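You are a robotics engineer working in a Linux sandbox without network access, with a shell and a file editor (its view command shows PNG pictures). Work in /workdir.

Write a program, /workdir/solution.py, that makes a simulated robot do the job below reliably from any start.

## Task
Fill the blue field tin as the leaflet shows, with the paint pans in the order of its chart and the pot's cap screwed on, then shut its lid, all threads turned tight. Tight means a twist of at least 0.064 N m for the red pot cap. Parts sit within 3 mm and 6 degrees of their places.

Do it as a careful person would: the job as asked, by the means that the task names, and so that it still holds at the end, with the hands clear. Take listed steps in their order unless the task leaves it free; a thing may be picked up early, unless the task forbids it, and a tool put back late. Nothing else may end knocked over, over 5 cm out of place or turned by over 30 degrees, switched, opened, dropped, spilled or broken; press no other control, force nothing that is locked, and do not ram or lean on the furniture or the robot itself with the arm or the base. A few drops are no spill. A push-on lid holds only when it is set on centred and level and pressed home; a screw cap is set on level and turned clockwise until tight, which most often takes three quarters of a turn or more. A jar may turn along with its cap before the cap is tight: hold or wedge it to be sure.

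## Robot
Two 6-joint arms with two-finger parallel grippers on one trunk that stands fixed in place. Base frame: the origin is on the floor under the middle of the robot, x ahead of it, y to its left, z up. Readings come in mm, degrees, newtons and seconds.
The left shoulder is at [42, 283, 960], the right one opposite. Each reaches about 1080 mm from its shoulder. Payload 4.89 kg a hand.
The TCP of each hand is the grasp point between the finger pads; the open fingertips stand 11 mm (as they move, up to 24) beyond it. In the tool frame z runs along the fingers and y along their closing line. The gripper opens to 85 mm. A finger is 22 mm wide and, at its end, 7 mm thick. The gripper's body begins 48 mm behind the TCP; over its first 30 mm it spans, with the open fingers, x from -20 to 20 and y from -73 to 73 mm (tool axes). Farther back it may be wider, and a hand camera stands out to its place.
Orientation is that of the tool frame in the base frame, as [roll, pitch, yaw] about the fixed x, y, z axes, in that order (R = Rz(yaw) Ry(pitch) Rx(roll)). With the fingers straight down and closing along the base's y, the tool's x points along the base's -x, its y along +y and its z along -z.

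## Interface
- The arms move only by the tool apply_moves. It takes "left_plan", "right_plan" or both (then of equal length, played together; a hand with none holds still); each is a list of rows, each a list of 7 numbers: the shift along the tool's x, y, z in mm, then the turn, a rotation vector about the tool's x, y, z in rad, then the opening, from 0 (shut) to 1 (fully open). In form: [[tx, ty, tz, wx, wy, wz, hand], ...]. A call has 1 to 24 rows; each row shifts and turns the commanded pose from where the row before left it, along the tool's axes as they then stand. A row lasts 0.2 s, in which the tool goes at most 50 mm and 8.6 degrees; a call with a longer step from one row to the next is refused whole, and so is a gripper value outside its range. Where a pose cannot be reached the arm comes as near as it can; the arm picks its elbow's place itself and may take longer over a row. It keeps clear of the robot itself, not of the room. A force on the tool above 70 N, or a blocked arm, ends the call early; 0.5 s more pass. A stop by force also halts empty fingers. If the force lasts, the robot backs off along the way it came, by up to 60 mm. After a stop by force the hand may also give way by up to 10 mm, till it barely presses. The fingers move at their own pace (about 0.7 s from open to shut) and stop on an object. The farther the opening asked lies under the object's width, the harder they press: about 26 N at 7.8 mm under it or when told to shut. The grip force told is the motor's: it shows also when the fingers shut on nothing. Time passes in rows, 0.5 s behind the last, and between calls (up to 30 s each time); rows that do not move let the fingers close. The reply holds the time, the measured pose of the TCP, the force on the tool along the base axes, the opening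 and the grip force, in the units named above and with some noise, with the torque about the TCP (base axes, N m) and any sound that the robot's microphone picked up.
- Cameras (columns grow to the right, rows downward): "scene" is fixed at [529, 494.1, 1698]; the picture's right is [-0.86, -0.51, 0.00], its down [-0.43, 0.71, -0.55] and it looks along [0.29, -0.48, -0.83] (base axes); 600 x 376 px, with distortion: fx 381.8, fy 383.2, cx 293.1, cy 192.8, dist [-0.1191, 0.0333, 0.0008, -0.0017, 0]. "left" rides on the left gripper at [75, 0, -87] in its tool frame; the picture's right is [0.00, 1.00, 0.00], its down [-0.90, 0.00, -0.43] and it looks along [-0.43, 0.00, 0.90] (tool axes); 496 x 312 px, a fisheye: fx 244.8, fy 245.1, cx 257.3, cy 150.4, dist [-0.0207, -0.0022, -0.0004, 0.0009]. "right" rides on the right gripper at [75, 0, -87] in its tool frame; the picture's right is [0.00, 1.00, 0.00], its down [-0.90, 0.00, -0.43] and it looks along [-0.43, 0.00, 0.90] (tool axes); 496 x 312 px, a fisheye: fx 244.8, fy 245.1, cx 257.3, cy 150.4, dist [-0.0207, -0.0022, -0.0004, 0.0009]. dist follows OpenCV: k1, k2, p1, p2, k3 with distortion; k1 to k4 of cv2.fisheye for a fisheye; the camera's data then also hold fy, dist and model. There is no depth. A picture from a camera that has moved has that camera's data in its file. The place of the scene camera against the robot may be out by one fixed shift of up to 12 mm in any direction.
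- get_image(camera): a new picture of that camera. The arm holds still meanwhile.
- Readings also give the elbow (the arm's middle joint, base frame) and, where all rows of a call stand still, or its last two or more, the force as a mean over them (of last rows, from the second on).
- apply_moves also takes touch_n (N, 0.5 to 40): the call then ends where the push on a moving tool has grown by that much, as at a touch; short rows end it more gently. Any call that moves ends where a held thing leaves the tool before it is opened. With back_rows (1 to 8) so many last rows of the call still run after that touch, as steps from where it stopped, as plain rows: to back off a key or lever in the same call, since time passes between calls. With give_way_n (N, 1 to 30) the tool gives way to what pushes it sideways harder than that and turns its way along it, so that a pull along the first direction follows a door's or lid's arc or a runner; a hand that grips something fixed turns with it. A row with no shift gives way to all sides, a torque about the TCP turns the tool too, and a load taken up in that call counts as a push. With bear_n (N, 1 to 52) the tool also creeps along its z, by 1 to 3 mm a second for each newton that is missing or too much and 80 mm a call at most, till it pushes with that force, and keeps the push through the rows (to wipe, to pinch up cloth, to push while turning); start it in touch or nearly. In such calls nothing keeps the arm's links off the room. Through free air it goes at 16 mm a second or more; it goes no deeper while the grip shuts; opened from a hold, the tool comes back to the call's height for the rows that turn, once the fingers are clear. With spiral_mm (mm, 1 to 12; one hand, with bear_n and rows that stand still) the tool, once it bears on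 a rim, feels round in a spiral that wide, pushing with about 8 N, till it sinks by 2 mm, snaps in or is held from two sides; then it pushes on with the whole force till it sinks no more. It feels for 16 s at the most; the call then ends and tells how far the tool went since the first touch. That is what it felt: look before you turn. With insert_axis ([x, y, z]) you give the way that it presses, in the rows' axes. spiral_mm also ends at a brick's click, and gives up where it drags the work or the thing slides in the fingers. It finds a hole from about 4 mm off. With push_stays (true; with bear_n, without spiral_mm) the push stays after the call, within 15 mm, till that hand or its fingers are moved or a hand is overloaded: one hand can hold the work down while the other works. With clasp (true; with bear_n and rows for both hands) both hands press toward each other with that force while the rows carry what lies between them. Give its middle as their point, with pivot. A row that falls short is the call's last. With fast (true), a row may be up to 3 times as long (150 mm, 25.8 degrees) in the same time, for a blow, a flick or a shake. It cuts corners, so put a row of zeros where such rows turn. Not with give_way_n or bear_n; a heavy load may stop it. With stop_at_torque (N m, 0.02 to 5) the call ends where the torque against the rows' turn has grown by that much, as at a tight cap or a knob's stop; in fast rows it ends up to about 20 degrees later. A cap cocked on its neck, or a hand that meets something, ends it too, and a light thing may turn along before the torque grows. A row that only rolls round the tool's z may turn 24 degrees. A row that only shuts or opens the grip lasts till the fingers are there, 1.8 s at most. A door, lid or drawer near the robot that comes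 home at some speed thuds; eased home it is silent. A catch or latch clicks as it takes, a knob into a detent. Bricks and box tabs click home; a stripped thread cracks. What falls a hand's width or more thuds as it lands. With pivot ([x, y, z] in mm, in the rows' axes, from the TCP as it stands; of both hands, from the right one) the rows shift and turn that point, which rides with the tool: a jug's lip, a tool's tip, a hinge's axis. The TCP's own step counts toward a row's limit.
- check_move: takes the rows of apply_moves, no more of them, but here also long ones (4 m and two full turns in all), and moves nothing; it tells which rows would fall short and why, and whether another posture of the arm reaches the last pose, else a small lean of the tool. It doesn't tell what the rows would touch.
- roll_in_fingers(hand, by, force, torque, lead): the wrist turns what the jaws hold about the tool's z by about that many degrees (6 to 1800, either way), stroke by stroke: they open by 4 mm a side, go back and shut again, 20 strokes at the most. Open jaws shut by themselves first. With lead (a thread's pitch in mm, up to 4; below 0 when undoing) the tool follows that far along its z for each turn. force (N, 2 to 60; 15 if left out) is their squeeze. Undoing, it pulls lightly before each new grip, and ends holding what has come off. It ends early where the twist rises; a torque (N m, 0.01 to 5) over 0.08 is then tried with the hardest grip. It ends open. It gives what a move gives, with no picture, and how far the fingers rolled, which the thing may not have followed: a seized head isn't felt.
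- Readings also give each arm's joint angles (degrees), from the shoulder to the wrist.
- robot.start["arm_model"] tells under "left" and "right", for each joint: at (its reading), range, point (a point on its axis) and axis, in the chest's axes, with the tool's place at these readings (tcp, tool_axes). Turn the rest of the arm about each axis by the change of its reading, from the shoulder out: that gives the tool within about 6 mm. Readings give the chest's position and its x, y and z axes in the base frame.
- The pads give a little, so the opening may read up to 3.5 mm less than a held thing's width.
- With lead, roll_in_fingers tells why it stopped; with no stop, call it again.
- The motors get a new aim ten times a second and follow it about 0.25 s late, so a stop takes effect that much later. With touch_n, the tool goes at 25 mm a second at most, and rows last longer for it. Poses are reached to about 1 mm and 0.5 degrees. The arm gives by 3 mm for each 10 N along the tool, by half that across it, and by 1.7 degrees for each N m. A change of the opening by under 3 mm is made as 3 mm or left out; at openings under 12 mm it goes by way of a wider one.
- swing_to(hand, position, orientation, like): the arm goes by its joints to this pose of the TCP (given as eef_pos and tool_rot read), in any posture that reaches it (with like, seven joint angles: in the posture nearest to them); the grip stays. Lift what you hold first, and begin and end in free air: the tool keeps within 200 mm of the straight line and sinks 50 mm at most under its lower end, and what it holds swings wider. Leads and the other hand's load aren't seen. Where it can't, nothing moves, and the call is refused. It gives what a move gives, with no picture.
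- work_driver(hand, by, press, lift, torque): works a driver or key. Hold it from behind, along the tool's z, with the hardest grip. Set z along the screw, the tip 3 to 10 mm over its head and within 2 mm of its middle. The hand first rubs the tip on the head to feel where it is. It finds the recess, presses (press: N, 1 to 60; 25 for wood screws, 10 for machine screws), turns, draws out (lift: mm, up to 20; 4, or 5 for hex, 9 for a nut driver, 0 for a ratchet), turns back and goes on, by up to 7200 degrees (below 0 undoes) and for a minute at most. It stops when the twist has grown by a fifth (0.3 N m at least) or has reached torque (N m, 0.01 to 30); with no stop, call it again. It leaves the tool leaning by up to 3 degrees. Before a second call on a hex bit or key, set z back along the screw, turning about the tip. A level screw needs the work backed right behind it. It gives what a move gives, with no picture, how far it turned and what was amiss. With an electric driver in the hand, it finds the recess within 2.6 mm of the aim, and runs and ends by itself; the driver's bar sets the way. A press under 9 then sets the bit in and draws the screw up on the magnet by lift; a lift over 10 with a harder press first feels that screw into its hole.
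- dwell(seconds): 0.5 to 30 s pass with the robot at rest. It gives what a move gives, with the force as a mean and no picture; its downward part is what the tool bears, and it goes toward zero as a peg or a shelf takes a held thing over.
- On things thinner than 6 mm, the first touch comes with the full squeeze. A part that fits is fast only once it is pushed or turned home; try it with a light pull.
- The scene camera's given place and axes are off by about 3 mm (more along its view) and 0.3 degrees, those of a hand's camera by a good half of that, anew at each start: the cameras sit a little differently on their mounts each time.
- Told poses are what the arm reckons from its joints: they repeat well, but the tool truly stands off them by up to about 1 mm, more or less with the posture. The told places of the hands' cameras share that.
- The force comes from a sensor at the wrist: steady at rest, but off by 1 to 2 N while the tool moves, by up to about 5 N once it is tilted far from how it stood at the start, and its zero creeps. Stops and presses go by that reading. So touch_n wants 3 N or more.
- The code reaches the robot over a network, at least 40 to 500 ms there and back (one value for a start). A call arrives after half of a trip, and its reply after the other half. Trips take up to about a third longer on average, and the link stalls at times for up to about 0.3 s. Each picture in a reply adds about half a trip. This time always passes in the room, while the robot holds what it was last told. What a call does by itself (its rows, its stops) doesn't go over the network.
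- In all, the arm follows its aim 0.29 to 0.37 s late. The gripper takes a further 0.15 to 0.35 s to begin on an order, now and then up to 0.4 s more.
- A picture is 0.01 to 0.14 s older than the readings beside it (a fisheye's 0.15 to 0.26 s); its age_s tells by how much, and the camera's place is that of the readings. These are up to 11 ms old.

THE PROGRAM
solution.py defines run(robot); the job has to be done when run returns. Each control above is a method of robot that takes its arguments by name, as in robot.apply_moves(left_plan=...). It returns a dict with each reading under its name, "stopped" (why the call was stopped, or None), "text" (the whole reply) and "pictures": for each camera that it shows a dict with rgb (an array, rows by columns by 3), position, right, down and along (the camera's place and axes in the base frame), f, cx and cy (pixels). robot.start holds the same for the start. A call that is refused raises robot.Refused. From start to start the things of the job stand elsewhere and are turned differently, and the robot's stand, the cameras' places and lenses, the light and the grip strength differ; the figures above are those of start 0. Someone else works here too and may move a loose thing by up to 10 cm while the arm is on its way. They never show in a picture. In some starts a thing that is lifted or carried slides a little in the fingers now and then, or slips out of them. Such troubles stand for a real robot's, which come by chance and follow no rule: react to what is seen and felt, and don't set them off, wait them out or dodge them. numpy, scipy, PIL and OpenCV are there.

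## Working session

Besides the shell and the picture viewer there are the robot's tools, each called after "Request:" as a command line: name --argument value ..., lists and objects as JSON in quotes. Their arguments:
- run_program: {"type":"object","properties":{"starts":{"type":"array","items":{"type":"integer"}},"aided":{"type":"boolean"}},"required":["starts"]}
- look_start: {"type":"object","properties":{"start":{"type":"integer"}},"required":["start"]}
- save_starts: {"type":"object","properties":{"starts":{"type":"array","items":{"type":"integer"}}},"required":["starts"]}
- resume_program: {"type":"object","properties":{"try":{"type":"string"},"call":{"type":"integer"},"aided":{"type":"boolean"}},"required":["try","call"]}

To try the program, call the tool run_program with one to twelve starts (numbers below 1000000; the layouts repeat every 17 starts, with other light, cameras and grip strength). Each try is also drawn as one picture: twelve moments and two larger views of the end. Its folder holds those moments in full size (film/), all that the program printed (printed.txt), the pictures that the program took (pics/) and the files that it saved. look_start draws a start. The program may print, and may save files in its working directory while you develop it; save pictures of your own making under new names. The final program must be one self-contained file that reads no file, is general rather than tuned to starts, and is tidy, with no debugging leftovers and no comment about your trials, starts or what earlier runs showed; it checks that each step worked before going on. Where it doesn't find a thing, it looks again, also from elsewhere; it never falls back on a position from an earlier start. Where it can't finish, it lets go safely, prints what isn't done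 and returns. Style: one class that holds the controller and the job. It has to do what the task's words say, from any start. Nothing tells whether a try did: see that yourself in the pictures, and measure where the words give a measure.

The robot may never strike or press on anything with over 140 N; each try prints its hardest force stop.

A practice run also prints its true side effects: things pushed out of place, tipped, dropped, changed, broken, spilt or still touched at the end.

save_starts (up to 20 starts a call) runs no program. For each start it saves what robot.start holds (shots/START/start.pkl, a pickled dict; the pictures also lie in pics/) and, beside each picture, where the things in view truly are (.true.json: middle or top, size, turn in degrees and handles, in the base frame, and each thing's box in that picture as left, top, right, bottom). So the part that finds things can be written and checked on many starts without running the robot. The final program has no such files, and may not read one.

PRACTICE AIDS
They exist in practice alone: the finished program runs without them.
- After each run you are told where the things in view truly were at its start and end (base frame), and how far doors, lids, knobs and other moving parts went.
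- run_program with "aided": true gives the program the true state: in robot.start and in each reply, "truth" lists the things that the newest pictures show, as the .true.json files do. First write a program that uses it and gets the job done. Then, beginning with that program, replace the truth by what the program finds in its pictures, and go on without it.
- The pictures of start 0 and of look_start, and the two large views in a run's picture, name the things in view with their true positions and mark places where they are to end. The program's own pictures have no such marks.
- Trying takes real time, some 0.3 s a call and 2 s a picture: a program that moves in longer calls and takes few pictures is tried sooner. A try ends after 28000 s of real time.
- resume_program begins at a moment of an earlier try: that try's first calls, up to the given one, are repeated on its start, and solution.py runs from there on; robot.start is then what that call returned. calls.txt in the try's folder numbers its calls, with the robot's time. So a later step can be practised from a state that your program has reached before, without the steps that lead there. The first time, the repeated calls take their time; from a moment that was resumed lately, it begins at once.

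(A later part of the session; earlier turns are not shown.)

```bash
cd /workdir && sed -n 1,480p src/job.py
```

```text
HANDS = {"left": 1, "right": -1}
CARRY = 34.0
FOUND = 0.5
STROKE = 100.0
WRIST = 172.0
SEATED = 1.3
SQUEEZE = 6.0
TIGHT = 0.11
SPARE = 8.0


class Setback(Exception):
    """A step did not go as it should; the text tells what was seen or felt."""


class Packer:
    def __init__(self, robot):
        self.robot = robot
        self.arms = {}
        for name, side in HANDS.items():
            shoulder = np.add(robot.start["chest position"], robot.start["arm_model"][name]["point"][0])
            self.arms[name] = SimpleNamespace(name=name, side=side, shoulder=shoulder, opening=85.0,
                                              error=np.eye(4), level=None, load=None, held=None)
        self.read(robot.start)
        for arm in self.arms.values():
            arm.aim = arm.tool
            arm.mount = inverse(arm.tool) @ camera_pose(robot.start["pictures"][arm.name])
        self.arm = self.arms["left"]
        self.tin = self.mat = self.record = self.holder = None
        self.leaflet, self.fixtures, self.things, self.doubts, self.slots = [], [], [], [], make_slots()
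        self.lid = LID_OPEN

    # ---- moving and looking ----

    def read(self, reply):
        self.reply = reply
        for name, arm in self.arms.items():
            rotation = Rotation.from_euler("xyz", reply[name + "_tool_rot"], degrees=True).as_matrix()
            arm.tool, arm.width = pose(reply[name + "_eef_pos"], rotation), reply[name + "_grip_width"]
            arm.force, arm.torque = (np.array(reply[name + key]) for key in ("_contact_force", "_ft_torque"))

    def move(self, arm, *path, step=40.0, degrees=8.0, rest=0, **options):
        """Moves the hand through the poses, halting at each. Tells whether it got there without a stop."""
        poses = [arm.aim]
        for k, target in enumerate(path):
            poses += poses[-1:] * (k > 0) + self.between(arm, poses[-1], target, step, degrees)
        return self.play(arm, poses[1:] + poses[-1:] * rest, **options)

    def between(self, arm, A, B, step, degrees):
        """Poses on the way from A to B, turning the way round that the wrist allows."""
        ends = []
        for T in (A, B):
            (lean, yaw), wrist = lean_and_yaw(T), self.wrist(arm, T)
            ends.append(np.r_[T[:3, 3], lean, yaw + 360 * round((wrist.heading + wrist.roll - yaw) / 360)])
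        change = ends[1] - ends[0]
        rows = max(np.linalg.norm(change[:3]) / step, (np.linalg.norm(change[3:6]) + abs(change[6])) / degrees)
        return [pose(p[:3], turn(p[3:6], 1) @ turn(Z, p[6]) @ DOWN)
                for p in np.linspace(*ends, max(1, int(np.ceil(rows))) + 1)[1:]]

    def play(self, arm, poses, **options):
        """Sends one row for each pose; a push (bear_n) goes straight down. Tells whether nothing stopped the hand."""
        steps = [untwist(inverse(a) @ b) for a, b in zip([arm.aim] + poses, poses)]
        rows = [[*map(float, d[:3]), *map(float, np.radians(d[3:])), float(arm.opening) / 85] for d in steps]
        pushes = "bear_n" in options
        if pushes:
            options["insert_axis"] = (-arm.aim[2, :3]).tolist()
        for k in range(0, len(rows), 24):
            try:
                self.read(self.robot.apply_moves(**{arm.name + "_plan": rows[k:k + 24]}, **options))
            except self.robot.Refused as refusal:
                arm.aim = arm.tool
                raise Setback(f"a move was refused ({refusal})") from refusal
            short = not pushes and np.linalg.norm(arm.tool[:3, 3] - poses[:k + 24][-1][:3, 3]) > 15
            if short or self.reply["stopped"] or "out of reach" in self.reply["text"]:
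                arm.aim = arm.tool
                return False
        arm.aim = arm.tool if pushes else poses[-1]
        return True

    def go(self, arm, *path, **options):
        if not self.move(arm, *path, **options):
            raise Setback(f"the {arm.name} hand did not get through: {self.reply['stopped'] or 'out of reach'}")

    def feel(self, arm, target, step, touch_n):
        """Goes toward a pose. Gives the hand's place at a touch that a second try bears out, or None if it got there."""
        touch = None
        while not self.move(arm, target, step=step, touch_n=touch_n):
            self.note("felt", (arm.tool[:3, 3] - target[:3, 3]), arm.force)  #dev
            if touch is not None and (arm.tool[:3, 3] - touch) @ unit(target[:3, 3] - touch) < 1.5:
                return touch
            touch = arm.tool[:3, 3]

    def trim(self, arm):
        """Takes out what the hand is off from its aim."""
        target = arm.aim
        for _ in range(2):
            error = untwist(inverse(arm.tool) @ target)
            if np.linalg.norm(error[:3]) < 0.5 and np.linalg.norm(error[3:]) < 0.7:
                break
            arm.aim = arm.tool
            self.go(arm, target, rest=1)

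    def set_grip(self, arm, opening):
        arm.opening = min(85.0, opening)
        if not self.move(arm, rest=1):
            self.move(arm, rest=1)

    def look(self, arm):
        picture = self.robot.get_image(camera=arm.name)["pictures"][arm.name]
        view = make_view(picture, camera_pose(picture) @ inverse(arm.mount), arm.width, arm.error)
        view.mat = self.mat and mat_colour(view, self.mat, self.blocks(self.things))
        self.log(arm, picture)  #dev
        return view

    def look_from(self, arm, T, opening=85.0):
        """Takes a picture from the pose, or from a near one that is within reach and clear."""
        arm.opening = opening
        for _ in range(60):
            outward, roll = unit((T[:3, 3] - arm.shoulder) * [1, 1, 0]), self.wrist(arm, T).roll
            if abs(roll) > WRIST - SPARE:
                T = T @ pose(rotation=turn(Z, 3 * np.sign(roll)))
            elif not self.reaches(arm, T, SPARE):
                leaning = pose(T[:3, 3], turn(np.cross(outward, Z), 4) @ T[:3, :3])
                T = leaning if lean_of(T) < 22 else shifted(T, -8 * outward)
            elif self.tin is not None and gap(self.hand_boxes(arm, T, gripper_boxes(opening)), self.obstacles()) < 8:
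                T = shifted(T, 8 * Z)
        self.travel(arm, T)
        return self.look(arm)

    def wrist(self, arm, T):
        """For a pose of the hand: the heading of the arm, the roll of its last joint, and the joint at which the
        forearm meets the wrist, with its y axis across the arm."""
        centre = T[:3, 3] - 242 * T[:3, 2]
        x, y, _ = centre - arm.shoulder
        heading = np.arctan2(y, x) + arm.side * np.arcsin(min(1, 133.9 / np.hypot(x, y)))
        across = np.array([-np.sin(heading), np.cos(heading), 0])
        link = unit(np.cross(T[:3, 2], across))
        roll = np.arctan2(-link @ T[:3, 1], -link @ T[:3, 0])
        return SimpleNamespace(heading=np.degrees(heading), roll=np.degrees(roll),
                               joint=pose(centre - 99.7 * link, np.c_[link, across, np.cross(link, across)]))

    def reaches(self, arm, T, spare=0):
        """Whether the arm, with its elbow up, reaches a pose with something to spare (mm and half degrees)."""
        wrist = self.wrist(arm, T)
        stretch = np.linalg.norm(np.cross(wrist.joint[:3, 3] - arm.shoulder, wrist.joint[:3, 1]))
        return stretch < 812 - spare and abs(wrist.roll) < WRIST - spare / 2

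    def hand_boxes(self, arm, T, body):
        """The boxes of a hand at a pose, with those of its wrist."""
        joints = box(-60, 60, -50 * arm.side, 185 * arm.side, -50, 50, self.wrist(arm, T).joint)
        return np.vstack([moved_boxes(T, body), joints])

    def blocks(self, things):
        """The boxes of the tin and of some parts."""
        return np.vstack([moved_boxes(self.tin, tin_boxes(self.lid)), boxes_of(things)])

    def obstacles(self, *without):
        others = [t for t in self.things if not any(t is w for w in without)]
        holder = [self.hand_boxes(self.holder, self.holder.tool, gripper_boxes(LID_JAWS))] if self.holder else []
        return np.vstack([self.blocks(others), *self.fixtures, *holder])

    def ways(self, start, target):
        """Ways from one pose to another, the plain ones first: straight, over the top, round the front of the lid,
        and the same after drawing the hand back at either end."""
        def in_front(T):
            return shifted(T, -max(0, apply(inverse(self.tin), T[:3, 3])[0] + 20) * self.tin[:3, 0])

        for out, back in sorted(itertools.product((0, 70, 150), repeat=2), key=sum):
            ends = backed_off(start, out), backed_off(target, back)
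            top = max(T[2, 3] for T in ends)
            for level in (None, top, top + 30, self.tin[2, 3] + 175, top + 70, top + 130):
                a, b = (T if level is None else pose([*T[:2, 3], level], T[:3, :3]) for T in ends)
                for detour in ([], [in_front(a)], [in_front(b)], [in_front(a), in_front(b)]):
                    path = [start, ends[0], a, *detour, b, ends[1], target]
                    yield [q for p, q in zip(path, path[1:]) if not np.allclose(p, q)] or [target]

    def route(self, arm, start, target, body, world):
        """The first way between two poses that keeps the boxes of the hand clear; None if there is none."""
        def clearance(T):
            return gap(self.hand_boxes(arm, T, body), world)

        need, spare = min(6, clearance(start), clearance(target)) - 0.5, 0 if self.reaches(arm, start) else -9
        for path in self.ways(start, target):
            poses = (T for p, q in zip([start] + path, path) for T in self.between(arm, p, q, 8, 5))
            if all(self.reaches(arm, T, spare) and clearance(T) > need for T in poses):
                return path

    def travel(self, arm, target):
        """Goes to a pose by a way that keeps the hand and its load clear of everything known."""
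        if self.tin is None:
            return self.go(arm, target, rest=2)
        body = gripper_boxes(max(arm.opening, arm.width))
        if arm.load:
            body = np.vstack([body, moved_boxes(arm.held, KINDS[arm.load.kind].box)])
        path = self.route(arm, arm.aim, target, body, self.obstacles(arm.load))
        if path is None:
            raise Setback(f"the {arm.name} hand has no free way")
        self.go(arm, *path, step=30 if arm.load else 40, rest=2)

    def use(self, arm):
        """Makes room for one arm and takes over the height of the mat as that arm has felt it."""
        if self.arm is not arm and self.arm is not self.holder:
            self.travel(self.arm, self.waiting_pose(self.arm))
        self.arm = arm
        if arm.level is not None:
            self.mat.pose[2, 3] = arm.level
            self.set_tin(shifted(self.tin, (arm.level - self.tin[2, 3]) * Z))

    def other(self, arm):
        return self.arms["right" if arm.name == "left" else "left"]

    def waiting_pose(self, arm):
        _, y, z = (0, 0, 790) if self.mat is None else self.mat.pose[:3, 3]
        return downward([470, y + 450 * arm.side, z + 250])

    def may_work(self, arm, point):
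        """Whether the hand can work at a point without getting near the other, waiting hand."""
        return arm is not self.holder and arm.side * apply(inverse(self.mat.pose), point)[1] > -240

    def serves(self, arm, point):
        """Whether the hand can work at a point from straight above."""
        return self.may_work(arm, point) and all(self.reaches(arm, downward(point + z * Z), SPARE) for z in (15, 80))

    # ---- finding things ----

    def facing(self):
        """1 if the open tin faces the robot, -1 if it has its hinge toward the robot."""
        return np.sign(self.tin[0, 0])

    def over_tin(self, arm, x, y, z, yaw=0):
        """A pose of the hand in the tin's frame, with y counted toward the arm's own side."""
        return self.tin @ downward([x, y * arm.side * self.facing(), z], yaw)

    def yaw_over_tin(self, T):
        return lean_and_yaw(inverse(self.tin) @ T)[1]

    def in_tin(self, T):
        return bool((np.abs(apply(inverse(self.tin), T[:3, 3])[:2]) < [62, 117]).all())

    def behind_lid(self, half_width=190):
        return area_at(self.tin, 160, 0, 120, half_width)

    def set_tin(self, tin):
        for thing in self.things:
            if self.in_tin(thing.pose):
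                thing.pose = tin @ inverse(self.tin) @ thing.pose
        self.tin = tin

    def search_tin(self, arm):
        """Looks for the tin from high up, from several places if need be, and once more from above where it seems
        to be. The camera looks along the hinge, so that the chart shows whichever way round the tin stands."""
        height = arm.level or 760

        def look_at(x, y, z):
            found = find_tin(self.look_from(arm, downward([x, y, height + z], -90 * arm.side), arm.opening), height)
            self.note("search tin", found.support, found.evidence, None if found.pose is None else (found.pose[:3, 3], round(yaw_of(found.pose))))  #dev
            return found

        for x, y in ((750, 80), (700, -40), (820, -20), (660, 130), (800, 180), (600, 0), (750, -140)):
            rough = look_at(x, y * arm.side, 290)
            if rough.pose is not None:
                found = look_at(*rough.pose[:2, 3], 235)
                if found.support > FOUND:
                    found.pose[2, 3] = arm.level or found.pose[2, 3]
                    return self.set_tin(found.pose)
        raise Setback("the tin is not to be seen")

    def track_tin(self, views, spread=3.0, height=0.01):
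        """Measures the tin's pose anew, helped by the pans that sit in it; fails if it is not where it was."""
        seated = [placed(shifted(s.pose, -6.5 * Z), PAINT_EDGES[::2]) for s in self.slots if s.kind == "pan" and s.thing]
        found = fit(np.vstack([TIN_EDGES, *seated]), self.tin, views,
                    [spread, spread, height, 0.01, 0.01, spread / 2], (5, 3, 2, 1.5, 1, 1),
                    moved_boxes(pose(-2 * Z), boxes_of(self.things)))
        self.note("tin", found.support, untwist(inverse(self.tin) @ found.pose)[[0, 1, 5]])  #dev
        if found.support > FOUND:
            self.set_tin(found.pose)
        return found.support > FOUND

    def calibrate_arm(self, arm):
        """Measures how the hand's camera sits, and feels the height of the tin's floor. Fails if the tin moves."""
        views = []
        for y, z, yaw in ((20, 180, 0), (10, 75, 85), (10, 75, 0), (10, 75, -85)):
            views.append(self.look_from(arm, self.over_tin(arm, -20, y, z, yaw), 38))
            if not self.track_tin(views[-1:], 6, 5):
                return False
        tin, _, support = calibrate(views, self.tin, False)
        spot = tin @ downward([-27 * self.facing(), 0.8, FLOOR + fingertip(38)])
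        self.travel(arm, shifted(spot, 45 * Z))
        self.go(arm, shifted(spot, 12 * Z), rest=1)
        touch = self.feel(arm, shifted(spot, -10 * Z), 1.5, 4)
        self.go(arm, shifted(spot, 45 * Z))
        if touch is None:
            return False
        tin[2, 3] = touch[2] - fingertip(arm.width) - FLOOR
        self.tin, arm.error, support = calibrate(views, tin, True)
        self.note("calibrated", untwist(self.tin), untwist(arm.error), support)  #dev
        views.append(self.look_from(arm, self.tin @ downward([35, 12, 165])))
        if not (support > FOUND and self.track_tin(views[-1:])):
            return False
        arm.level, arm.chart = self.tin[2, 3], (self.tin.copy(), [views[0], views[-1]])
        return True

    def survey_views(self, arm, frame, again=0):
        places = ([(-30, 200, 175, 0), (-30, 370, 175, 0), (30, 285, 175, 0)],
                  [(0, 190, 140, -50), (60, 260, 140, 60), (0, 440, 160, 0), (-50, 300, 140, 0)],
                  [(-50, 60, 190, 0), (50, 200, 170, -70), (40, 420, 170, 40), (-60, 480, 200, 0)])[again % 3]
        return [self.look_from(arm, frame @ downward([x, y * arm.side, z], yaw * arm.side)) for x, y, z, yaw in places]

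    def side_of(self, arm):
        return area_at(self.mat.pose, 35, 250 * arm.side, 195, 250)

    def take_stock(self, area, views):
        """Replaces what is known of the loose parts in an area by what the views show."""
        views, blocks = [v for v in views if v.mat is not None], self.blocks([])
        seen = []
        for view in views:
            for spot in spots(view, self.mat, area, np.vstack([blocks, *self.leaflet])):
                if spot.width > 8 and 15 < spot.length < 190 and not self.in_tin(pose(spot.point)) and all(
                        np.linalg.norm(spot.point - s.point) > 6 for s in seen):
                    seen.append(spot)
        found = [recognise("brush", brush_guesses(s, self.mat), views, blocks) for s in seen
                 if s.length > 80 and s.width < 35]
        found += [recognise(kind, guesses(kind, s, self.mat), views, blocks) for s in seen if s.length < 62
                  for kind in KINDS if kind != "brush"]
        self.things = [t for t in self.things if self.in_tin(t.pose) or over_edge(area, t.pose[:3, 3]) > 0]
        for thing in sorted(found, key=lambda f: -f.evidence):
            if thing.support > FOUND and thing.evidence > 8:
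                self.add(thing, views)

    def add(self, thing, views):
        """Takes up a newly seen part, unless something known is in its place or close looks there have failed."""
        if gap(boxes_of([thing]), np.vstack([self.blocks(self.things), *self.leaflet])) < -6:
            return
        if thing.kind != "pan" and any(t.kind == thing.kind for t in self.things):
            return
        if sum(np.linalg.norm(thing.pose[:3, 3] - point) < 10 for point in self.doubts) > 1:
            return
        self.refit(thing, views)
        self.things.append(thing)
        self.note("found", thing.kind, apply(inverse(self.tin), thing.pose[:3, 3]), tilt_of(thing.pose), thing.support)  #dev

    def look_inside(self, arm, side):
        """A record of the tin's contents: two views from above one of its ends."""
        views = [self.look_from(arm, self.tin @ downward([x, 20 * side, 85], -yaw * side))
                 for x, yaw in ((-35, 75), (15, 105))]
        if not self.track_tin(views):
            raise Setback("the tin is not where it was")
        return SimpleNamespace(arm=arm, side=side, tin=self.tin.copy(), views=views)

    def search_inside(self, lost):
        """Looks for a part that has fallen into the tin, where the tin differs from its last record."""
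        arm = self.record.arm
        self.open_lid()
        self.use(arm)
        now = self.look_inside(arm, self.record.side)
        spot = new_spot(self.record, now)
        self.note("new spot", spot and (apply(inverse(self.tin), spot.point), spot.length, spot.width))  #dev
        if spot is not None:
            views = now.views + [self.look_from(arm, downward(spot.point + 75 * Z, yaw)) for yaw in (75 * now.side, 0)]
            found = recognise(lost.kind, fallen_guesses(lost.kind, spot), views, self.blocks(self.things), 3)
            self.note("inside", found.support, found.evidence, untwist(inverse(self.tin) @ found.pose), tilt_of(found.pose))  #dev
            found.paint = lost.paint
            if found.support > FOUND:
                self.add(found, views)

    def refit(self, thing, views):
        """Measures the pose of a lying part anew, helped by what it must be lying on."""
        edges, blocks = KINDS[thing.kind].edges, self.blocks([t for t in self.things if t is not thing])
        reaches = (5, 3, 2, 1.5, 1, 1)
        best = fit(edges, thing.pose, views, [3, 3, 1.5, 4, 4, 6], reaches, blocks)
        thing.flat = thing.kind == "brush"
        if not thing.flat and not self.in_tin(thing.pose):
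            best.evidence -= 8 + 0.2 * abs(best.evidence)
            for T, flat in [*rests(thing.kind, best.pose, self.mat), *rests(thing.kind, thing.pose, self.mat)]:
                found = fit(edges, T, views, [3, 3, 0.1, 0.1, 0.1, 6] if flat else [3, 3, 0.3, 2, 2, 6], reaches, blocks)
                found.evidence += 5 * flat
                if found.evidence > best.evidence:
                    best, thing.flat = found, flat
        thing.pose, thing.support = best.pose, best.support
        paint = paint_of(thing.pose, views, blocks)
        thing.paint = thing.paint if paint is None else paint

    def arms_near(self, T):
        """Both arms, first the one on whose side of the mat the pose lies."""
        return sorted(self.arms.values(), key=lambda arm: -arm.side * apply(inverse(self.mat.pose), T[:3, 3])[1])

    def prepare(self):
        """Finds the tin, the mat, the leaflet and the parts, and reads the chart in the lid."""
        left, right = self.arms.values()
        self.park()
        self.arm, self.things = left, []
        self.search_tin(left)
        frame, surveys = self.tin @ pose(40 * X, turn(Z, 90 - 90 * self.facing())), {}
        for arm in (left, right):
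            self.arm = arm
            for attempt in itertools.count():
                if self.calibrate_arm(arm):
                    break
                if attempt == 3:
                    raise Setback("the tin could not be measured")
                self.search_tin(arm)
            surveys[arm.name] = self.survey_views(arm, frame)
            if arm is left:
                self.travel(arm, frame @ downward([-90, 340, 175]))
        views, blocks = sum(surveys.values(), []), self.blocks([])
        self.mat = area_at(frame, 0, 0, 90, 330)
        for view in views:
            view.mat = mat_colour(view, self.mat, blocks)
        self.mat = find_mat(views, frame, blocks)
        self.mat.pose[2, 3] = right.level
        self.leaflet = leaflet_boxes(views, self.mat, blocks)
        self.fixtures = [box(-400, 600, -900, 900, -50, -MAT_THICKNESS, self.mat.pose),
                         box(*np.c_[-self.mat.half, self.mat.half].ravel(), -MAT_THICKNESS, 0, self.mat.pose),
                         *self.leaflet]
        for arm in (left, right):
            self.mat.pose[2, 3] = arm.level
            self.take_stock(self.side_of(arm), surveys[arm.name])
        self.read_chart()
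        self.use(right)
        self.record = self.look_inside(right, -self.facing())
        for thing in self.things:
            if thing.kind == "brush":
                self.fixtures += [box(x - 4, x + 4, -12, 12, -12, 3, thing.pose) for x in (-50, 50)]

    def read_chart(self):
        for slot, (x, y, z) in zip(self.slots, SWATCHES):
            colours = []
            for tin, views in (arm.chart for arm in self.arms.values()):
                for view in views:
                    view.mat = mat_colour(view, self.mat, moved_boxes(tin, tin_boxes(LID_OPEN)))
                colours.append(face_colour(tin @ lid_pose(LID_OPEN) @ pose([x, y, 0]), z, -1, views))
            colours = [c for c in colours if c is not None]
            if not colours:
                raise Setback("the chart in the lid could not be read")
            slot.swatch = np.mean(colours, axis=0)

    def part_for(self, slot):
        """The loose part that belongs in a slot; pans are shared out by their likeness to the chart."""
        loose = [t for t in self.things if t.kind == slot.kind and not any(s.thing is t for s in self.slots)]
        if slot.kind != "pan" or not loose:
            return loose[0] if loose else None
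        empty = [s for s in self.slots if s.kind == "pan" and s.thing is None]
        gaps = np.array([[min(5, colour_gap(t.paint, s.swatch)) for t in loose] for s in empty])
        for i, j in zip(*linear_sum_assignment(gaps ** 2 - [4 * t.support for t in loose])):
            if empty[i] is slot and gaps[i, j] < 4:
                self.note("colour gap", gaps[i, j], np.sort(gaps[i])[:2])  #dev
                return loose[j]

    # ---- planning ----

    def awkwardness(self, arm, T, widths, world, wanted, exits, spare):
        """A cost for working the fingers between two widths at a pose and leaving it by the given shifts. It is
        infinite if that cannot be done with `spare` mm of reach and a tenth as much room."""
        if lean_of(T) > 68 - spare or not all(self.reaches(arm, shifted(T, d), spare) for d in (0, *exits)):
            return np.inf
        body = np.vstack([gripper_boxes(widths[0])[:8:4], gripper_boxes(widths[1])])
        clearance = min(gap(self.hand_boxes(arm, shifted(T, d), body), world) for d in (0, *exits))
        if clearance < 0.15 * spare - 0.7:
            return np.inf
        return 3 * max(0, wanted - clearance) + 0.1 * lean_of(T) + 0.005 * abs(lean_and_yaw(T)[1])

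    def best_goal(self, arm, grip, width, goals, world, spare):
        """The best of the poses, each with a cost, in which a part held by that grip could be set down."""
        best = (np.inf, None)
        for cost, goal in goals:
            T = goal @ grip
            if cost + 0.15 * lean_of(T) < best[0] and not (self.in_tin(goal) and lean_of(T) > 40 - spare):
                cost += 0.05 * lean_of(T) + self.awkwardness(arm, T, (width - 2, width + 5), world, 2,
                                                             [15 * Z, 32 * Z], spare)
                best = min(best, (cost, goal), key=lambda b: b[0])
        return best

    def plan(self, arm, thing, goals, crosswise, under=None):
        """The best way to take a part so that it can be set down in one of the goals; None if there is none."""
        kind, world = KINDS[thing.kind], self.obstacles(thing)
        world_at_goal = self.obstacles(thing, under)
        options = [(cost + 0.1 * lean_of(thing.pose @ S @ grip), n, S, grip, width)
                   for n, (cost, grip, width) in enumerate(grasps(thing.kind, crosswise)) for S in kind.alike
```

```bash
cd /workdir && sed -n 480,1000p src/job.py
```

```text
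                   for n, (cost, grip, width) in enumerate(grasps(thing.kind, crosswise)) for S in kind.alike
                   if lean_of(thing.pose @ S @ grip) <= 60]
        best, places = SimpleNamespace(cost=np.inf), {}
        for cost, n, S, grip, width in sorted(options, key=lambda o: o[0]):
            if cost >= best.cost:
                break
            if n not in places:
                places[n] = self.best_goal(arm, grip, width, goals, world_at_goal, SPARE)
            T = thing.pose @ S @ grip
            cost += places[n][0] - 0.1 * lean_of(T)
            for margin, extra in ((14, 0), (8, 2), (4, 5)):
                if cost + extra < best.cost:
                    total = cost + extra + self.awkwardness(arm, T, (width - 2, width + margin), world, 3,
                                                            [-20 * T[:3, 2], -45 * T[:3, 2], 20 * Z, 40 * Z], SPARE)
                    if total < best.cost:
                        best = SimpleNamespace(cost=total, turned=S, grip=grip, width=width, opening=width + margin,
                                               goal=places[n][1])
        return best if best.cost < np.inf and self.has_ways(arm, thing, best, world_at_goal) else None

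    def has_ways(self, arm, thing, plan, world):
        """Whether the hand can get to a part, and on with it, as a plan has it."""
        at_part, body = thing.pose @ plan.turned @ plan.grip, gripper_boxes(plan.opening)
        loaded = np.vstack([gripper_boxes(plan.width), moved_boxes(inverse(plan.grip), KINDS[thing.kind].box)])
        return (self.route(arm, self.waiting_pose(arm), backed_off(at_part, 45), body, world) and self.route(
            arm, shifted(at_part, CARRY * Z), shifted(plan.goal @ plan.grip, CARRY * Z), loaded, world))

    def goals(self, slot):
        place = self.tin @ slot.pose
        if slot.kind == "cap":
            place[:2, 3] = apply(self.under(slot).pose, 12 * Z)[:2]
        return [(0, place @ S) for S in KINDS[slot.kind].alike]

    def under(self, slot):
        """The pot, for the slot of the cap."""
        return next(s.thing for s in self.slots if s.kind == "pot") if slot.kind == "cap" else None

    def direct_plan(self, arm, thing, slot):
        return None if self.holder else self.plan(arm, thing, self.goals(slot), False, self.under(slot))

    def free_spots(self, arm, taker, thing):
        """Places on the mat with room for one arm to set a part down and for the same or the other to take it."""
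        world = np.vstack([self.blocks([t for t in self.things if t is not thing]), *self.fixtures[2:]])
        ys = np.outer(sorted({arm.side, taker.side}), np.arange(100, 331, 10.0)).ravel()
        chosen = []

        def rating(p):
            room = gap(box(-1, 1, -1, 1, 0, 99, pose(p))[None], world)
            return (room > 22, self.serves(arm, p) + self.serves(taker, p),
                    min(70, room) - 0.02 * np.linalg.norm(p - thing.pose[:3, 3]))

        points = grid(self.mat.pose, np.arange(-90, 61, 10.0), ys, 0).reshape(-1, 3)
        for point in sorted(points, key=rating, reverse=True):
            if all(np.linalg.norm(point - other) > 35 for other in chosen):
                chosen.append(point)
        return chosen[:4]

    def onward_cost(self, arm, thing, slot, T):
        """The cost of taking a part straight to its slot if it lay at the pose T."""
        lying, thing.pose = thing.pose, T
        plan = self.may_work(arm, T[:3, 3]) and self.direct_plan(arm, thing, slot)
        thing.pose = lying
        return plan.cost if plan else np.inf

    def staging_goals(self, taker, thing, slot, spot, attitudes):
        """Poses, each with a cost, in which to set a part down; from a slant it drops onto its nearest face."""
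        kind, goals = KINDS[thing.kind], []
        period, slants = 360 // (kind.turns or 12), [(0, X), *itertools.product((15, 30), (X, -X, Y, -Y))]
        for yaw in range(0, period, 30):
            onward = 0
            if attitudes is UPRIGHT and not self.holder:
                onward = self.onward_cost(taker, thing, slot, pose(spot + kind.size[2] / 2 * Z, turn(Z, yaw)))
                onward = onward if thing.flat and tilt_of(thing.pose) < 45 else min(onward, 40)
            for (slant, axis), more, attitude in itertools.product(slants, range(0, 360, period), attitudes):
                R = turn(Z, yaw + more) @ turn(axis, slant) @ attitude
                goals.append((onward + 0.15 * slant, pose(spot + half_height(thing.kind, R) * Z, R)))
        return sorted((goal for goal in goals if goal[0] < np.inf), key=lambda goal: goal[0])

    def staging_plan(self, arm, thing, slot, attitudes):
        """A plan to set a part aside in one of the attitudes, for the other arm if the slot is far for this one."""
        takers, plans = [arm], []
        if not (self.holder or self.serves(arm, apply(self.tin, slot.pose[:3, 3]))):
            takers.append(self.other(arm))
        for taker in takers:
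            for spot in self.free_spots(arm, taker, thing):
                goals = self.staging_goals(taker, thing, slot, spot, attitudes)
                plan = goals and self.plan(arm, thing, goals, True)
                if plan and plan.cost < 20:
                    return plan
                plans += [plan] if plan else []
        return min(plans, key=lambda plan: plan.cost, default=None)

    # ---- handling ----

    def choose_plan(self, thing, slot):
        """A plan for one of the arms to take a part to its slot or, where one grip cannot do that, to a place from
        which it can be done. Where the lid is in the way, the other hand holds it down."""
        arms = self.arms_near(thing.pose)
        for attitudes, arm in itertools.product(([], UPRIGHT, TOPPLED), arms):
            if not self.may_work(arm, thing.pose[:3, 3]) or attitudes is TOPPLED and tilt_of(thing.pose) < 45:
                continue
            plan = self.staging_plan(arm, thing, slot, attitudes) if attitudes else self.direct_plan(arm, thing, slot)
            if plan:
                plan.arm, plan.direct = arm, not attitudes
                self.note("PLAN", slot.name, arm.name, plan.direct, plan.cost, "flat" * thing.flat, np.r_[lean_and_yaw(thing.pose @ plan.turned @ plan.grip)], np.r_[lean_and_yaw(plan.goal @ plan.grip)], plan.opening, inverse(plan.grip)[:3, 3])  #dev
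                return plan
        if self.holder is arms[1] or over_edge(self.behind_lid(), thing.pose[:3, 3]) > 0:
            raise Setback(f"the {slot.name} cannot be taken where it lies")
        self.lower_lid(arms[1])
        return self.choose_plan(thing, slot)

    def approach(self, thing, slot):
        """Brings a hand over a part, looking again from near by. Gives the plan for taking it."""
        views = []

        def measure():
            before = thing.pose
            self.refit(thing, views)
            change = np.linalg.norm(untwist(inverse(before) @ thing.pose).reshape(2, 3), axis=1)
            self.note("close look", thing.support, "flat" * thing.flat, tilt_of(thing.pose), untwist(inverse(before) @ thing.pose))  #dev
            if thing.support < FOUND - 0.05 or change[0] > 10:
                self.doubts.append(before[:3, 3])
                raise Setback(f"the {slot.name} is not where it was")
            if self.part_for(slot) is not thing:
                raise Setback(f"from near by the {slot.name} has another colour")
            return (change < [3, 5]).all()

        if not thing.flat:
            self.use(next(arm for arm in self.arms_near(thing.pose) if arm is not self.holder))
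            views += [self.look_from(self.arm, downward(thing.pose[:3, 3] + 85 * Z, yaw), 50) for yaw in (70, -70)]
            measure()
        for _ in range(3):
            plan = self.choose_plan(thing, slot)
            self.use(plan.arm)
            plan.arm.opening = plan.opening
            self.travel(plan.arm, backed_off(thing.pose @ plan.turned @ plan.grip, 45))
            views.append(self.look(plan.arm))
            if measure():
                return plan
        raise Setback(f"the {slot.name} cannot be measured")

    def pick(self, arm, thing, plan):
        target = thing.pose @ plan.turned @ plan.grip
        self.go(arm, backed_off(target, 18))
        if self.feel(arm, target, 4, 6) is not None:
            raise Setback(f"the fingers meet something on their way to the {thing.kind}")
        self.trim(arm)
        self.set_grip(arm, plan.width - SQUEEZE)
        self.note("gripped", arm.width, self.reply[arm.name + "_grasp_force"], untwist(inverse(target) @ arm.tool))  #dev
        if not (self.holds(arm) and plan.width - SQUEEZE < arm.width < plan.width + 3):
            self.set_grip(arm, plan.opening)
            raise Setback(f"the fingers did not shut well on the {thing.kind}")
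        off = (inverse(arm.tool) @ target)[:3, 3]
        arm.load, arm.held = thing, shifted(inverse(plan.grip), off * [1, 0, 1])
        rise = self.tin[2, 3] + CARRY + half_height(thing.kind, thing.pose[:3, :3]) - thing.pose[2, 3]
        self.go(arm, shifted(arm.aim, max(rise, 15) * Z), step=15, rest=2)
        self.track_load(arm, self.look(arm))

    def holds(self, arm):
        return self.reply[arm.name + "_grasp_force"] > 1 and arm.width > arm.opening + 0.3

    def track_load(self, arm, view):
        """Measures how the held part sits between the fingers, where it may have slid down or swung."""
        thing, frame = arm.load, view.tool
        down, fits = -frame[2, :3] * [1, 0, 1], []
        for slid, swung in ((0, 0), (4, 0), (8, 0), (0, 15), (0, -15), (4, 15), (4, -15)):
            start = frame @ pose(arm.held[:3, 3] + slid * down, turn(Y, swung) @ arm.held[:3, :3])
            found = fit(KINDS[thing.kind].edges, start, [view], [2, 0.4, 0.5, 0.5, 3, 1], (5, 3, 2, 1.5, 1, 1),
                        axes=frame[:3, :3])
            stray = np.linalg.norm(found.pose[:3, 3] - start[:3, 3])
            fits.append((found.support - 0.04 * stray - 0.01 * slid - 0.25 * bool(slid or swung), found))
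        best = max(fits, key=lambda f: f[0])[1]
        self.note("held", best.support, untwist(inverse(frame) @ best.pose @ inverse(pose(rotation=arm.held[:3, :3]))) - [*arm.held[:3, 3], 0, 0, 0])  #dev
        if best.support < FOUND - 0.15:
            raise Setback("the part is not between the fingers as it should be")
        thing.pose, arm.held = best.pose, inverse(frame) @ best.pose

    def lower(self, arm, target, beyond=3.0):
        """Lowers the load over the target till it touches."""
        self.go(arm, pose([*target[:2, 3], arm.aim[2, 3]], target[:3, :3]))
        if self.feel(arm, shifted(target, 7 * Z), 5, 5) is None:
            self.trim(arm)
            self.move(arm, shifted(target, -beyond * Z), step=1.5, touch_n=4)

    def press_in(self, arm, target):
        """Presses the load into its place. Where it stays on a rim, the side push of the rim's bevel or else the
        torque tells which way it has to go. Gives how far above the target it ends."""
        aim, press = target, KINDS[arm.load.kind].press
        for attempt in range(3):
            if attempt:
                self.go(arm, shifted(arm.aim, 5 * Z), step=3)
            self.lower(arm, aim)
            touch = arm.tool[:3, 3] - target[:3, 3]  #dev
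            force, torque = arm.force, arm.torque
            self.move(arm, rest=9, bear_n=press)
            if not self.holds(arm):
                raise Setback(f"the {arm.load.kind} has slipped out of the fingers")
            force, torque, height = arm.force - force, arm.torque - torque, arm.tool[2, 3] - target[2, 3]
            self.note("pressed", touch, arm.tool[:3, 3] - target[:3, 3], force, 100 * torque, lean_and_yaw(target)[1])  #dev
            if height < SEATED:
                break
            side_push = force * [1, 1, 0]
            way = 0.8 * unit(side_push) if np.linalg.norm(side_push) > 0.2 * press else 1.6 * unit(np.cross(torque, Z))
            aim = pose([*arm.tool[:2, 3], target[2, 3]] + way, target[:3, :3])
        return height

    def release(self, arm, rise=35.0):
        arm.load.pose = arm.tool @ arm.held
        self.set_grip(arm, arm.opening + SQUEEZE + 5)
        arm.load = None
        self.go(arm, shifted(arm.aim, rise * Z), step=10, rest=2)

    def seat_for(self, arm, slot):
        """The pose of the hand that puts its load into the slot."""
        grip, goals = inverse(arm.held), []
        for _, goal in self.goals(slot):
            yaw = self.yaw_over_tin(goal @ grip)
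            wanted = self.yaw_over_tin(arm.aim) if self.in_tin(arm.aim) else 0 if slot.kind == "cap" else yaw
            goals.append((0.2 * abs(yaw - wanted), goal))
        _, goal = self.best_goal(arm, grip, arm.width, goals, self.obstacles(arm.load, self.under(slot)), 0)
        if goal is None:
            raise Setback(f"the {slot.name} does not go in as it is held")
        return goal @ grip

    def hover(self, arm, slot):
        """Brings the load over its slot, and measures both in one picture."""
        rise = max(CARRY - slot.pose[2, 3] + KINDS[slot.kind].size[2] / 2, 18)
        for _ in range(3):
            self.travel(arm, shifted(self.seat_for(arm, slot), rise * Z))
            view = self.look(arm)
            self.track_load(arm, view)
            if self.track_tin([view]):
                return
            self.search_tin(arm)
        raise Setback("the tin cannot be measured")

    def insert(self, arm, thing, slot):
        for attempt in range(2):
            if attempt:
                self.go(arm, shifted(arm.aim, 20 * Z), step=10)
            self.hover(arm, slot)
            height = self.press_in(arm, self.seat_for(arm, slot))
            if height < SEATED or slot.kind == "cap" and height < 3:
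                break
        if height > 6:
            raise Setback(f"the {slot.name} does not go down into its place")
        if slot.kind == "cap":
            self.screw(arm)
        self.release(arm)
        side = np.sign(slot.pose[1, 3] if abs(slot.pose[1, 3]) > 20 else -self.yaw_over_tin(arm.aim))
        record = self.look_inside(arm, side or 1)
        self.check(thing, slot, record.views, KINDS[slot.kind].leeway)
        if slot.thing is not None:
            self.record = record

    def turn_cap(self, arm, degrees, rest=0, **options):
        """Turns the held cap clockwise about its axis while bearing on it. Tells whether nothing stopped that."""
        axis = pose(apply(arm.tool, arm.held[:3, 3]))
        angles = np.linspace(0, degrees, int(degrees / 7) + 2)[1:]
        path = [axis @ pose(rotation=turn(Z, -a)) @ inverse(axis) @ arm.aim for a in angles]
        return self.play(arm, path + path[-1:] * rest, bear_n=8, **options)

    def free_turn(self, arm, way):
        """How far the hand can turn clockwise (way 1) or back (way -1) before its wrist or the lid stops it."""
        return max(0.0, min(WRIST - 3 + way * self.wrist(arm, arm.aim).roll, STROKE + way * self.yaw_over_tin(arm.aim)))

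    def screw(self, arm):
        """Screws the held cap on, stroke by stroke. Once it gets stiff, small steps go on till the twist is tight."""
        width, free = KINDS["cap"].size[0], arm.torque[2]
        for _ in range(14):
            if not self.turn_cap(arm, self.free_turn(arm, 1), stop_at_torque=0.06):
                self.note("stiff", arm.tool[:3, 3] - self.tin[:3, 3], lean_and_yaw(arm.tool)[1], 100 * arm.torque)  #dev
                twists = []
                while len(twists) < 15 and self.free_turn(arm, 1) > 0:
                    self.turn_cap(arm, 2, rest=4)
                    twists.append(arm.torque[2] - free)
                    self.note("step", lean_and_yaw(arm.tool)[1], arm.force, 100 * arm.torque, 100 * free)  #dev
                    if len(twists) > 1 and min(twists[-2:]) > TIGHT:
                        return
            self.note("stroke", arm.tool[:3, 3] - self.tin[:3, 3], lean_and_yaw(arm.tool)[1], arm.force, 100 * arm.torque)  #dev
            self.set_grip(arm, width + 10)
            above = [*apply(arm.tool, arm.held[:3, 3])[:2], self.tin[2, 3] + 24.5 + fingertip(width)]
            self.go(arm, downward(above, lean_and_yaw(arm.aim)[1] + self.free_turn(arm, -1)))
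            self.trim(arm)
            free = arm.torque[2]
            self.set_grip(arm, width - SQUEEZE)
            arm.held[:2, 3] = 0
        raise Setback("the cap does not get tight")

    def check(self, thing, slot, views, leeway):
        """Measures a part that was put into a slot, and marks the slot as filled only if it sits well."""
        kind = KINDS[thing.kind]
        goal = min((T for _, T in self.goals(slot)), key=lambda T: np.linalg.norm(untwist(inverse(T) @ thing.pose)))
        goal = shifted(goal, -THREAD * Z * (slot.kind == "cap"))
        blocks = self.blocks([t for t in self.things if t is not thing and t is not self.under(slot)])
        found = None
        for start in [goal] + [goal @ pose(2 * Z, turn(axis, 12)) for axis in (X, -X, Y, -Y)]:
            other = fit(kind.seated, start, views, [2, 2, 2, 6, 6, 4], (4, 3, 2, 1.5, 1, 1), blocks)
            if found is None or other.support > found.support + 0.1:
                found = other
        off = untwist(inverse(goal) @ found.pose) * [1, 1, 1, slot.kind != "brush", 1, kind.turns > 0]
        edge_lifted = off[2] + np.radians(np.abs(off[3:5])) @ kind.size[1::-1] / 2 > 1
        off[3:5] *= edge_lifted
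        self.note("check", slot.name, found.support, off)  #dev
        sits = found.support > FOUND and (np.linalg.norm(off.reshape(2, 3), axis=1) < leeway).all()
        slot.thing = thing if sits else None
        thing.pose, thing.flat = (goal, True) if sits else (found.pose, False)
        if found.support < FOUND:
            raise Setback(f"the {slot.name} is not to be seen in its place")

    def set_aside(self, arm, goal):
        target = goal @ inverse(arm.held)
        self.travel(arm, shifted(target, CARRY * Z))
        self.lower(arm, target, 8)
        self.release(arm)

    def bring(self, thing, slot):
        if over_edge(self.behind_lid(), thing.pose[:3, 3]) > 0:
            self.open_lid()
        elif self.holder is None and self.facing() > 0 and over_edge(self.behind_lid(110), thing.pose[:3, 3]) < -25:
            self.lower_lid(self.arms_near(thing.pose)[1])
        plan = self.approach(thing, slot)
        self.pick(plan.arm, thing, plan)
        if plan.direct:
            self.insert(plan.arm, thing, slot)
        else:
            self.set_aside(plan.arm, plan.goal)
            self.use(self.arms_near(plan.goal)[0])
            self.take_stock(self.side_of(self.arm), self.survey_views(self.arm, self.mat.pose))
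            self.open_lid()

    def let_go(self):
        """After a setback: draws the hand back, and puts down on the mat whatever it still holds."""
        arm, thing = self.arm, self.arm.load
        if thing is not None:
            thing.pose = arm.tool @ arm.held
            if not self.holds(arm):
                arm.load = None
        if arm is not self.holder:
            self.move(arm, backed_off(arm.tool, 20), shifted(backed_off(arm.tool, 20), 20 * Z), step=10, touch_n=10)
        if arm.load is not None:
            R = (downward([0, 0, 0]) @ arm.held)[:3, :3]
            self.set_aside(arm, pose(self.free_spots(arm, arm, thing)[0] + half_height(thing.kind, R) * Z, R))

    def find_tin_again(self, arm):
        self.open_lid()
        self.use(arm)
        if not self.track_tin([self.look_from(arm, self.over_tin(arm, -30, 20, 170))]):
            self.search_tin(arm)

    def search_side(self, arm, lost, again):
        """Looks anew at this arm's side of the table, and with more care round the place where a part was lost."""
        self.find_tin_again(arm)
        views = self.survey_views(arm, self.mat.pose, again)
        if lost is not None and not self.in_tin(lost.pose) and self.arms_near(lost.pose)[0] is arm:
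            above = np.r_[lost.pose[:2, 3], self.tin[2, 3] + 150]
            views += [self.look_from(arm, downward(above, yaw)) for yaw in (80, -80)]
        self.take_stock(self.side_of(arm), views)

    def search_behind(self):
        """Has one hand hold the lid down while the other looks at what the lid has hidden."""
        if self.holder is None:
            self.lower_lid(self.arms["left"])
        arm = self.other(self.holder)
        self.use(arm)
        views = [self.look_from(arm, self.over_tin(arm, x, y, 120, yaw * arm.side * self.facing()))
                 for x, y, yaw in ((110, 90, 0), (170, 70, -80), (150, -20, -65))]
        self.take_stock(self.behind_lid(), views)

    def find_again(self, slot, lost, again):
        """Looks for a slot's part, first where it was last known to be and then everywhere else."""
        near, far = self.arms_near(lost.pose if lost else self.arm.tool)
        self.things = [t for t in self.things if t is not lost]
        searches = {1: lambda: self.search_side(near, lost, again), 3: lambda: self.search_side(far, lost, again),
                    0 if self.holder else 4: self.search_behind}
        if lost is not None:
            searches[0 if self.in_tin(lost.pose) else 2] = lambda: self.search_inside(lost)
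        for rank in sorted(searches):
            searches[rank]()
            if self.part_for(slot) is not None:
                return
        self.doubts.clear()

    def fill(self, slot):
        """Tries to put the slot's part in, with a fresh look after each setback."""
        last, upset, searches = None, False, 0
        self.doubts.clear()
        for _ in range(12):
            try:
                if upset:
                    self.let_go()
                if upset or self.part_for(slot) is None:
                    self.find_again(slot, last, searches)
                upset = False
                if self.part_for(slot) is None:
                    searches += 1
                else:
                    last = self.part_for(slot)
                    self.bring(last, slot)
            except Setback as setback:
                print(f"Trying again: {setback}.")
                self.note("SETBACK", setback)  #dev
                upset = True
            if slot.thing is not None or searches == 3:
                break
        if upset:
            self.let_go()
        self.save(slot.name)  #dev

    def fill_all(self, slots):
        """Fills the empty slots kind by kind; what does not work gets a second turn after the others of its kind."""
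        for kind in KINDS:
            group = [slot for slot in slots if slot.kind == kind]
            for slot in 2 * group:
                if slot.thing is None:
                    self.fill(slot)
            for slot in group:
                if slot.thing is None:
                    raise Setback(f"the {slot.name} could not be put in")

    def inspect(self):
        """Checks once more all that is in the tin; the pot is judged by its cap, which hides it."""
        self.find_tin_again(self.arm)
        views = [view for side in (1, -1) for view in self.look_inside(self.arm, side).views]
        for slot in self.slots:
            if slot.thing is not None and slot.kind != "pot":
                self.check(slot.thing, slot, views, (3, 6))

    def hold_for(self, arm, degrees, drawn):
        return self.tin @ lid_hold(degrees, drawn, arm.side * self.facing(), self.facing())

    def lead_lid(self, holds):
        """Leads the lid through some holds, each an angle and which finger lies against the lid."""
        arm = self.holder
        path = [arm.aim] + [self.hold_for(arm, *hold) for hold in holds]
        self.play(arm, [T for a, b in zip(path, path[1:]) for T in self.between(arm, a, b, 5, 4)], touch_n=12)

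    def lower_lid(self, arm):
        """Takes the open lid's side loosely between the jaws and eases it down till it rests on the lower finger."""
        self.find_tin_again(arm)
        arm.opening = LID_JAWS
        self.travel(arm, backed_off(self.hold_for(arm, LID_OPEN, 0.5), 55))
        self.holder, self.lid = arm, LID_LOW
        self.lead_lid([(LID_OPEN, 0.5), *((angle, 1) for angle in np.linspace(LID_OPEN, 65, 9)),
                       *((angle, 0) for angle in (55, 47, 39, 31, LID_LOW))])

    def leave_lid(self, degrees):
        arm, self.holder, self.lid = self.holder, None, degrees
        self.go(arm, backed_off(arm.aim, 55), step=10)
        return arm

    def open_lid(self):
        """If a hand holds the lid down, it leads the lid back to its stop."""
        if self.holder is not None:
            self.use(self.holder)
            self.lead_lid([*((angle, 0) for angle in np.linspace(LID_LOW, LID_OPEN, 13)), (LID_OPEN, 0.5)])
            self.find_tin_again(self.leave_lid(LID_OPEN))

    def shut_lid(self):
        """Eases the lid down, and feels whether it is home."""
        arm = min(self.arms.values(), key=lambda a: np.linalg.norm(a.shoulder - self.tin[:3, 3]))
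        self.lower_lid(arm)
        self.lead_lid([(angle, 0) for angle in (16, 11, 7, 4)])
        self.go(arm, shifted(arm.aim, 15 * arm.side * self.facing() * self.tin[:3, 1]), step=3)
        self.leave_lid(LID_OPEN)
        spot = downward(self.over_tin(arm, -30 - 15 * self.facing(), 70, LID_TOP + fingertip(0))[:3, 3])
        arm.opening = 0
        self.go(arm, shifted(arm.aim, 40 * Z), shifted(spot, 60 * Z), rest=2)
        if self.feel(arm, shifted(spot, -5 * Z), 5, 4) is not None:
            self.move(arm, rest=8, bear_n=6)
        height = arm.tool[2, 3] - spot[2, 3]
        self.note("lid", height)  #dev
        self.go(arm, shifted(spot, 60 * Z))
        if height < -2:
            raise Setback("the lid has not come down")
        self.lid = 0 if height < 2 else LID_LOW

    def park(self):
        self.open_lid()
        for arm in sorted(self.arms.values(), key=lambda a: a is not self.arm):
            self.travel(arm, self.waiting_pose(arm))

    def persist(self, step):
        """Does a step, and begins it anew after a setback, twice at most."""
        for _ in range(2):
            try:
                return step()
            except Setback as setback:
                print(f"Trying again: {setback}.")
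                self.note("SETBACK", setback)  #dev
                self.let_go()
        step()

    def run(self):
        try:
            self.persist(self.prepare)
            self.fill_all(self.slots[:-1])
            self.persist(self.inspect)
            self.fill_all(self.slots)
            self.persist(self.shut_lid)
        except Setback as setback:
            print(f"Giving up: {setback}.")
        try:
            if self.lid != 0:
                self.let_go()
            self.persist(self.park)
        except Setback as setback:
            print(f"The hands may not be clear: {setback}.")
        undone = [f"the {slot.name} is not in its place" for slot in self.slots if slot.thing is None]
        undone += ["the lid is not shut"] * (self.lid != 0)
        print(f"Not done: {'; '.join(undone)}." if undone else "The tin is filled and shut.")


def run(robot):
    Packer(robot).run()
```

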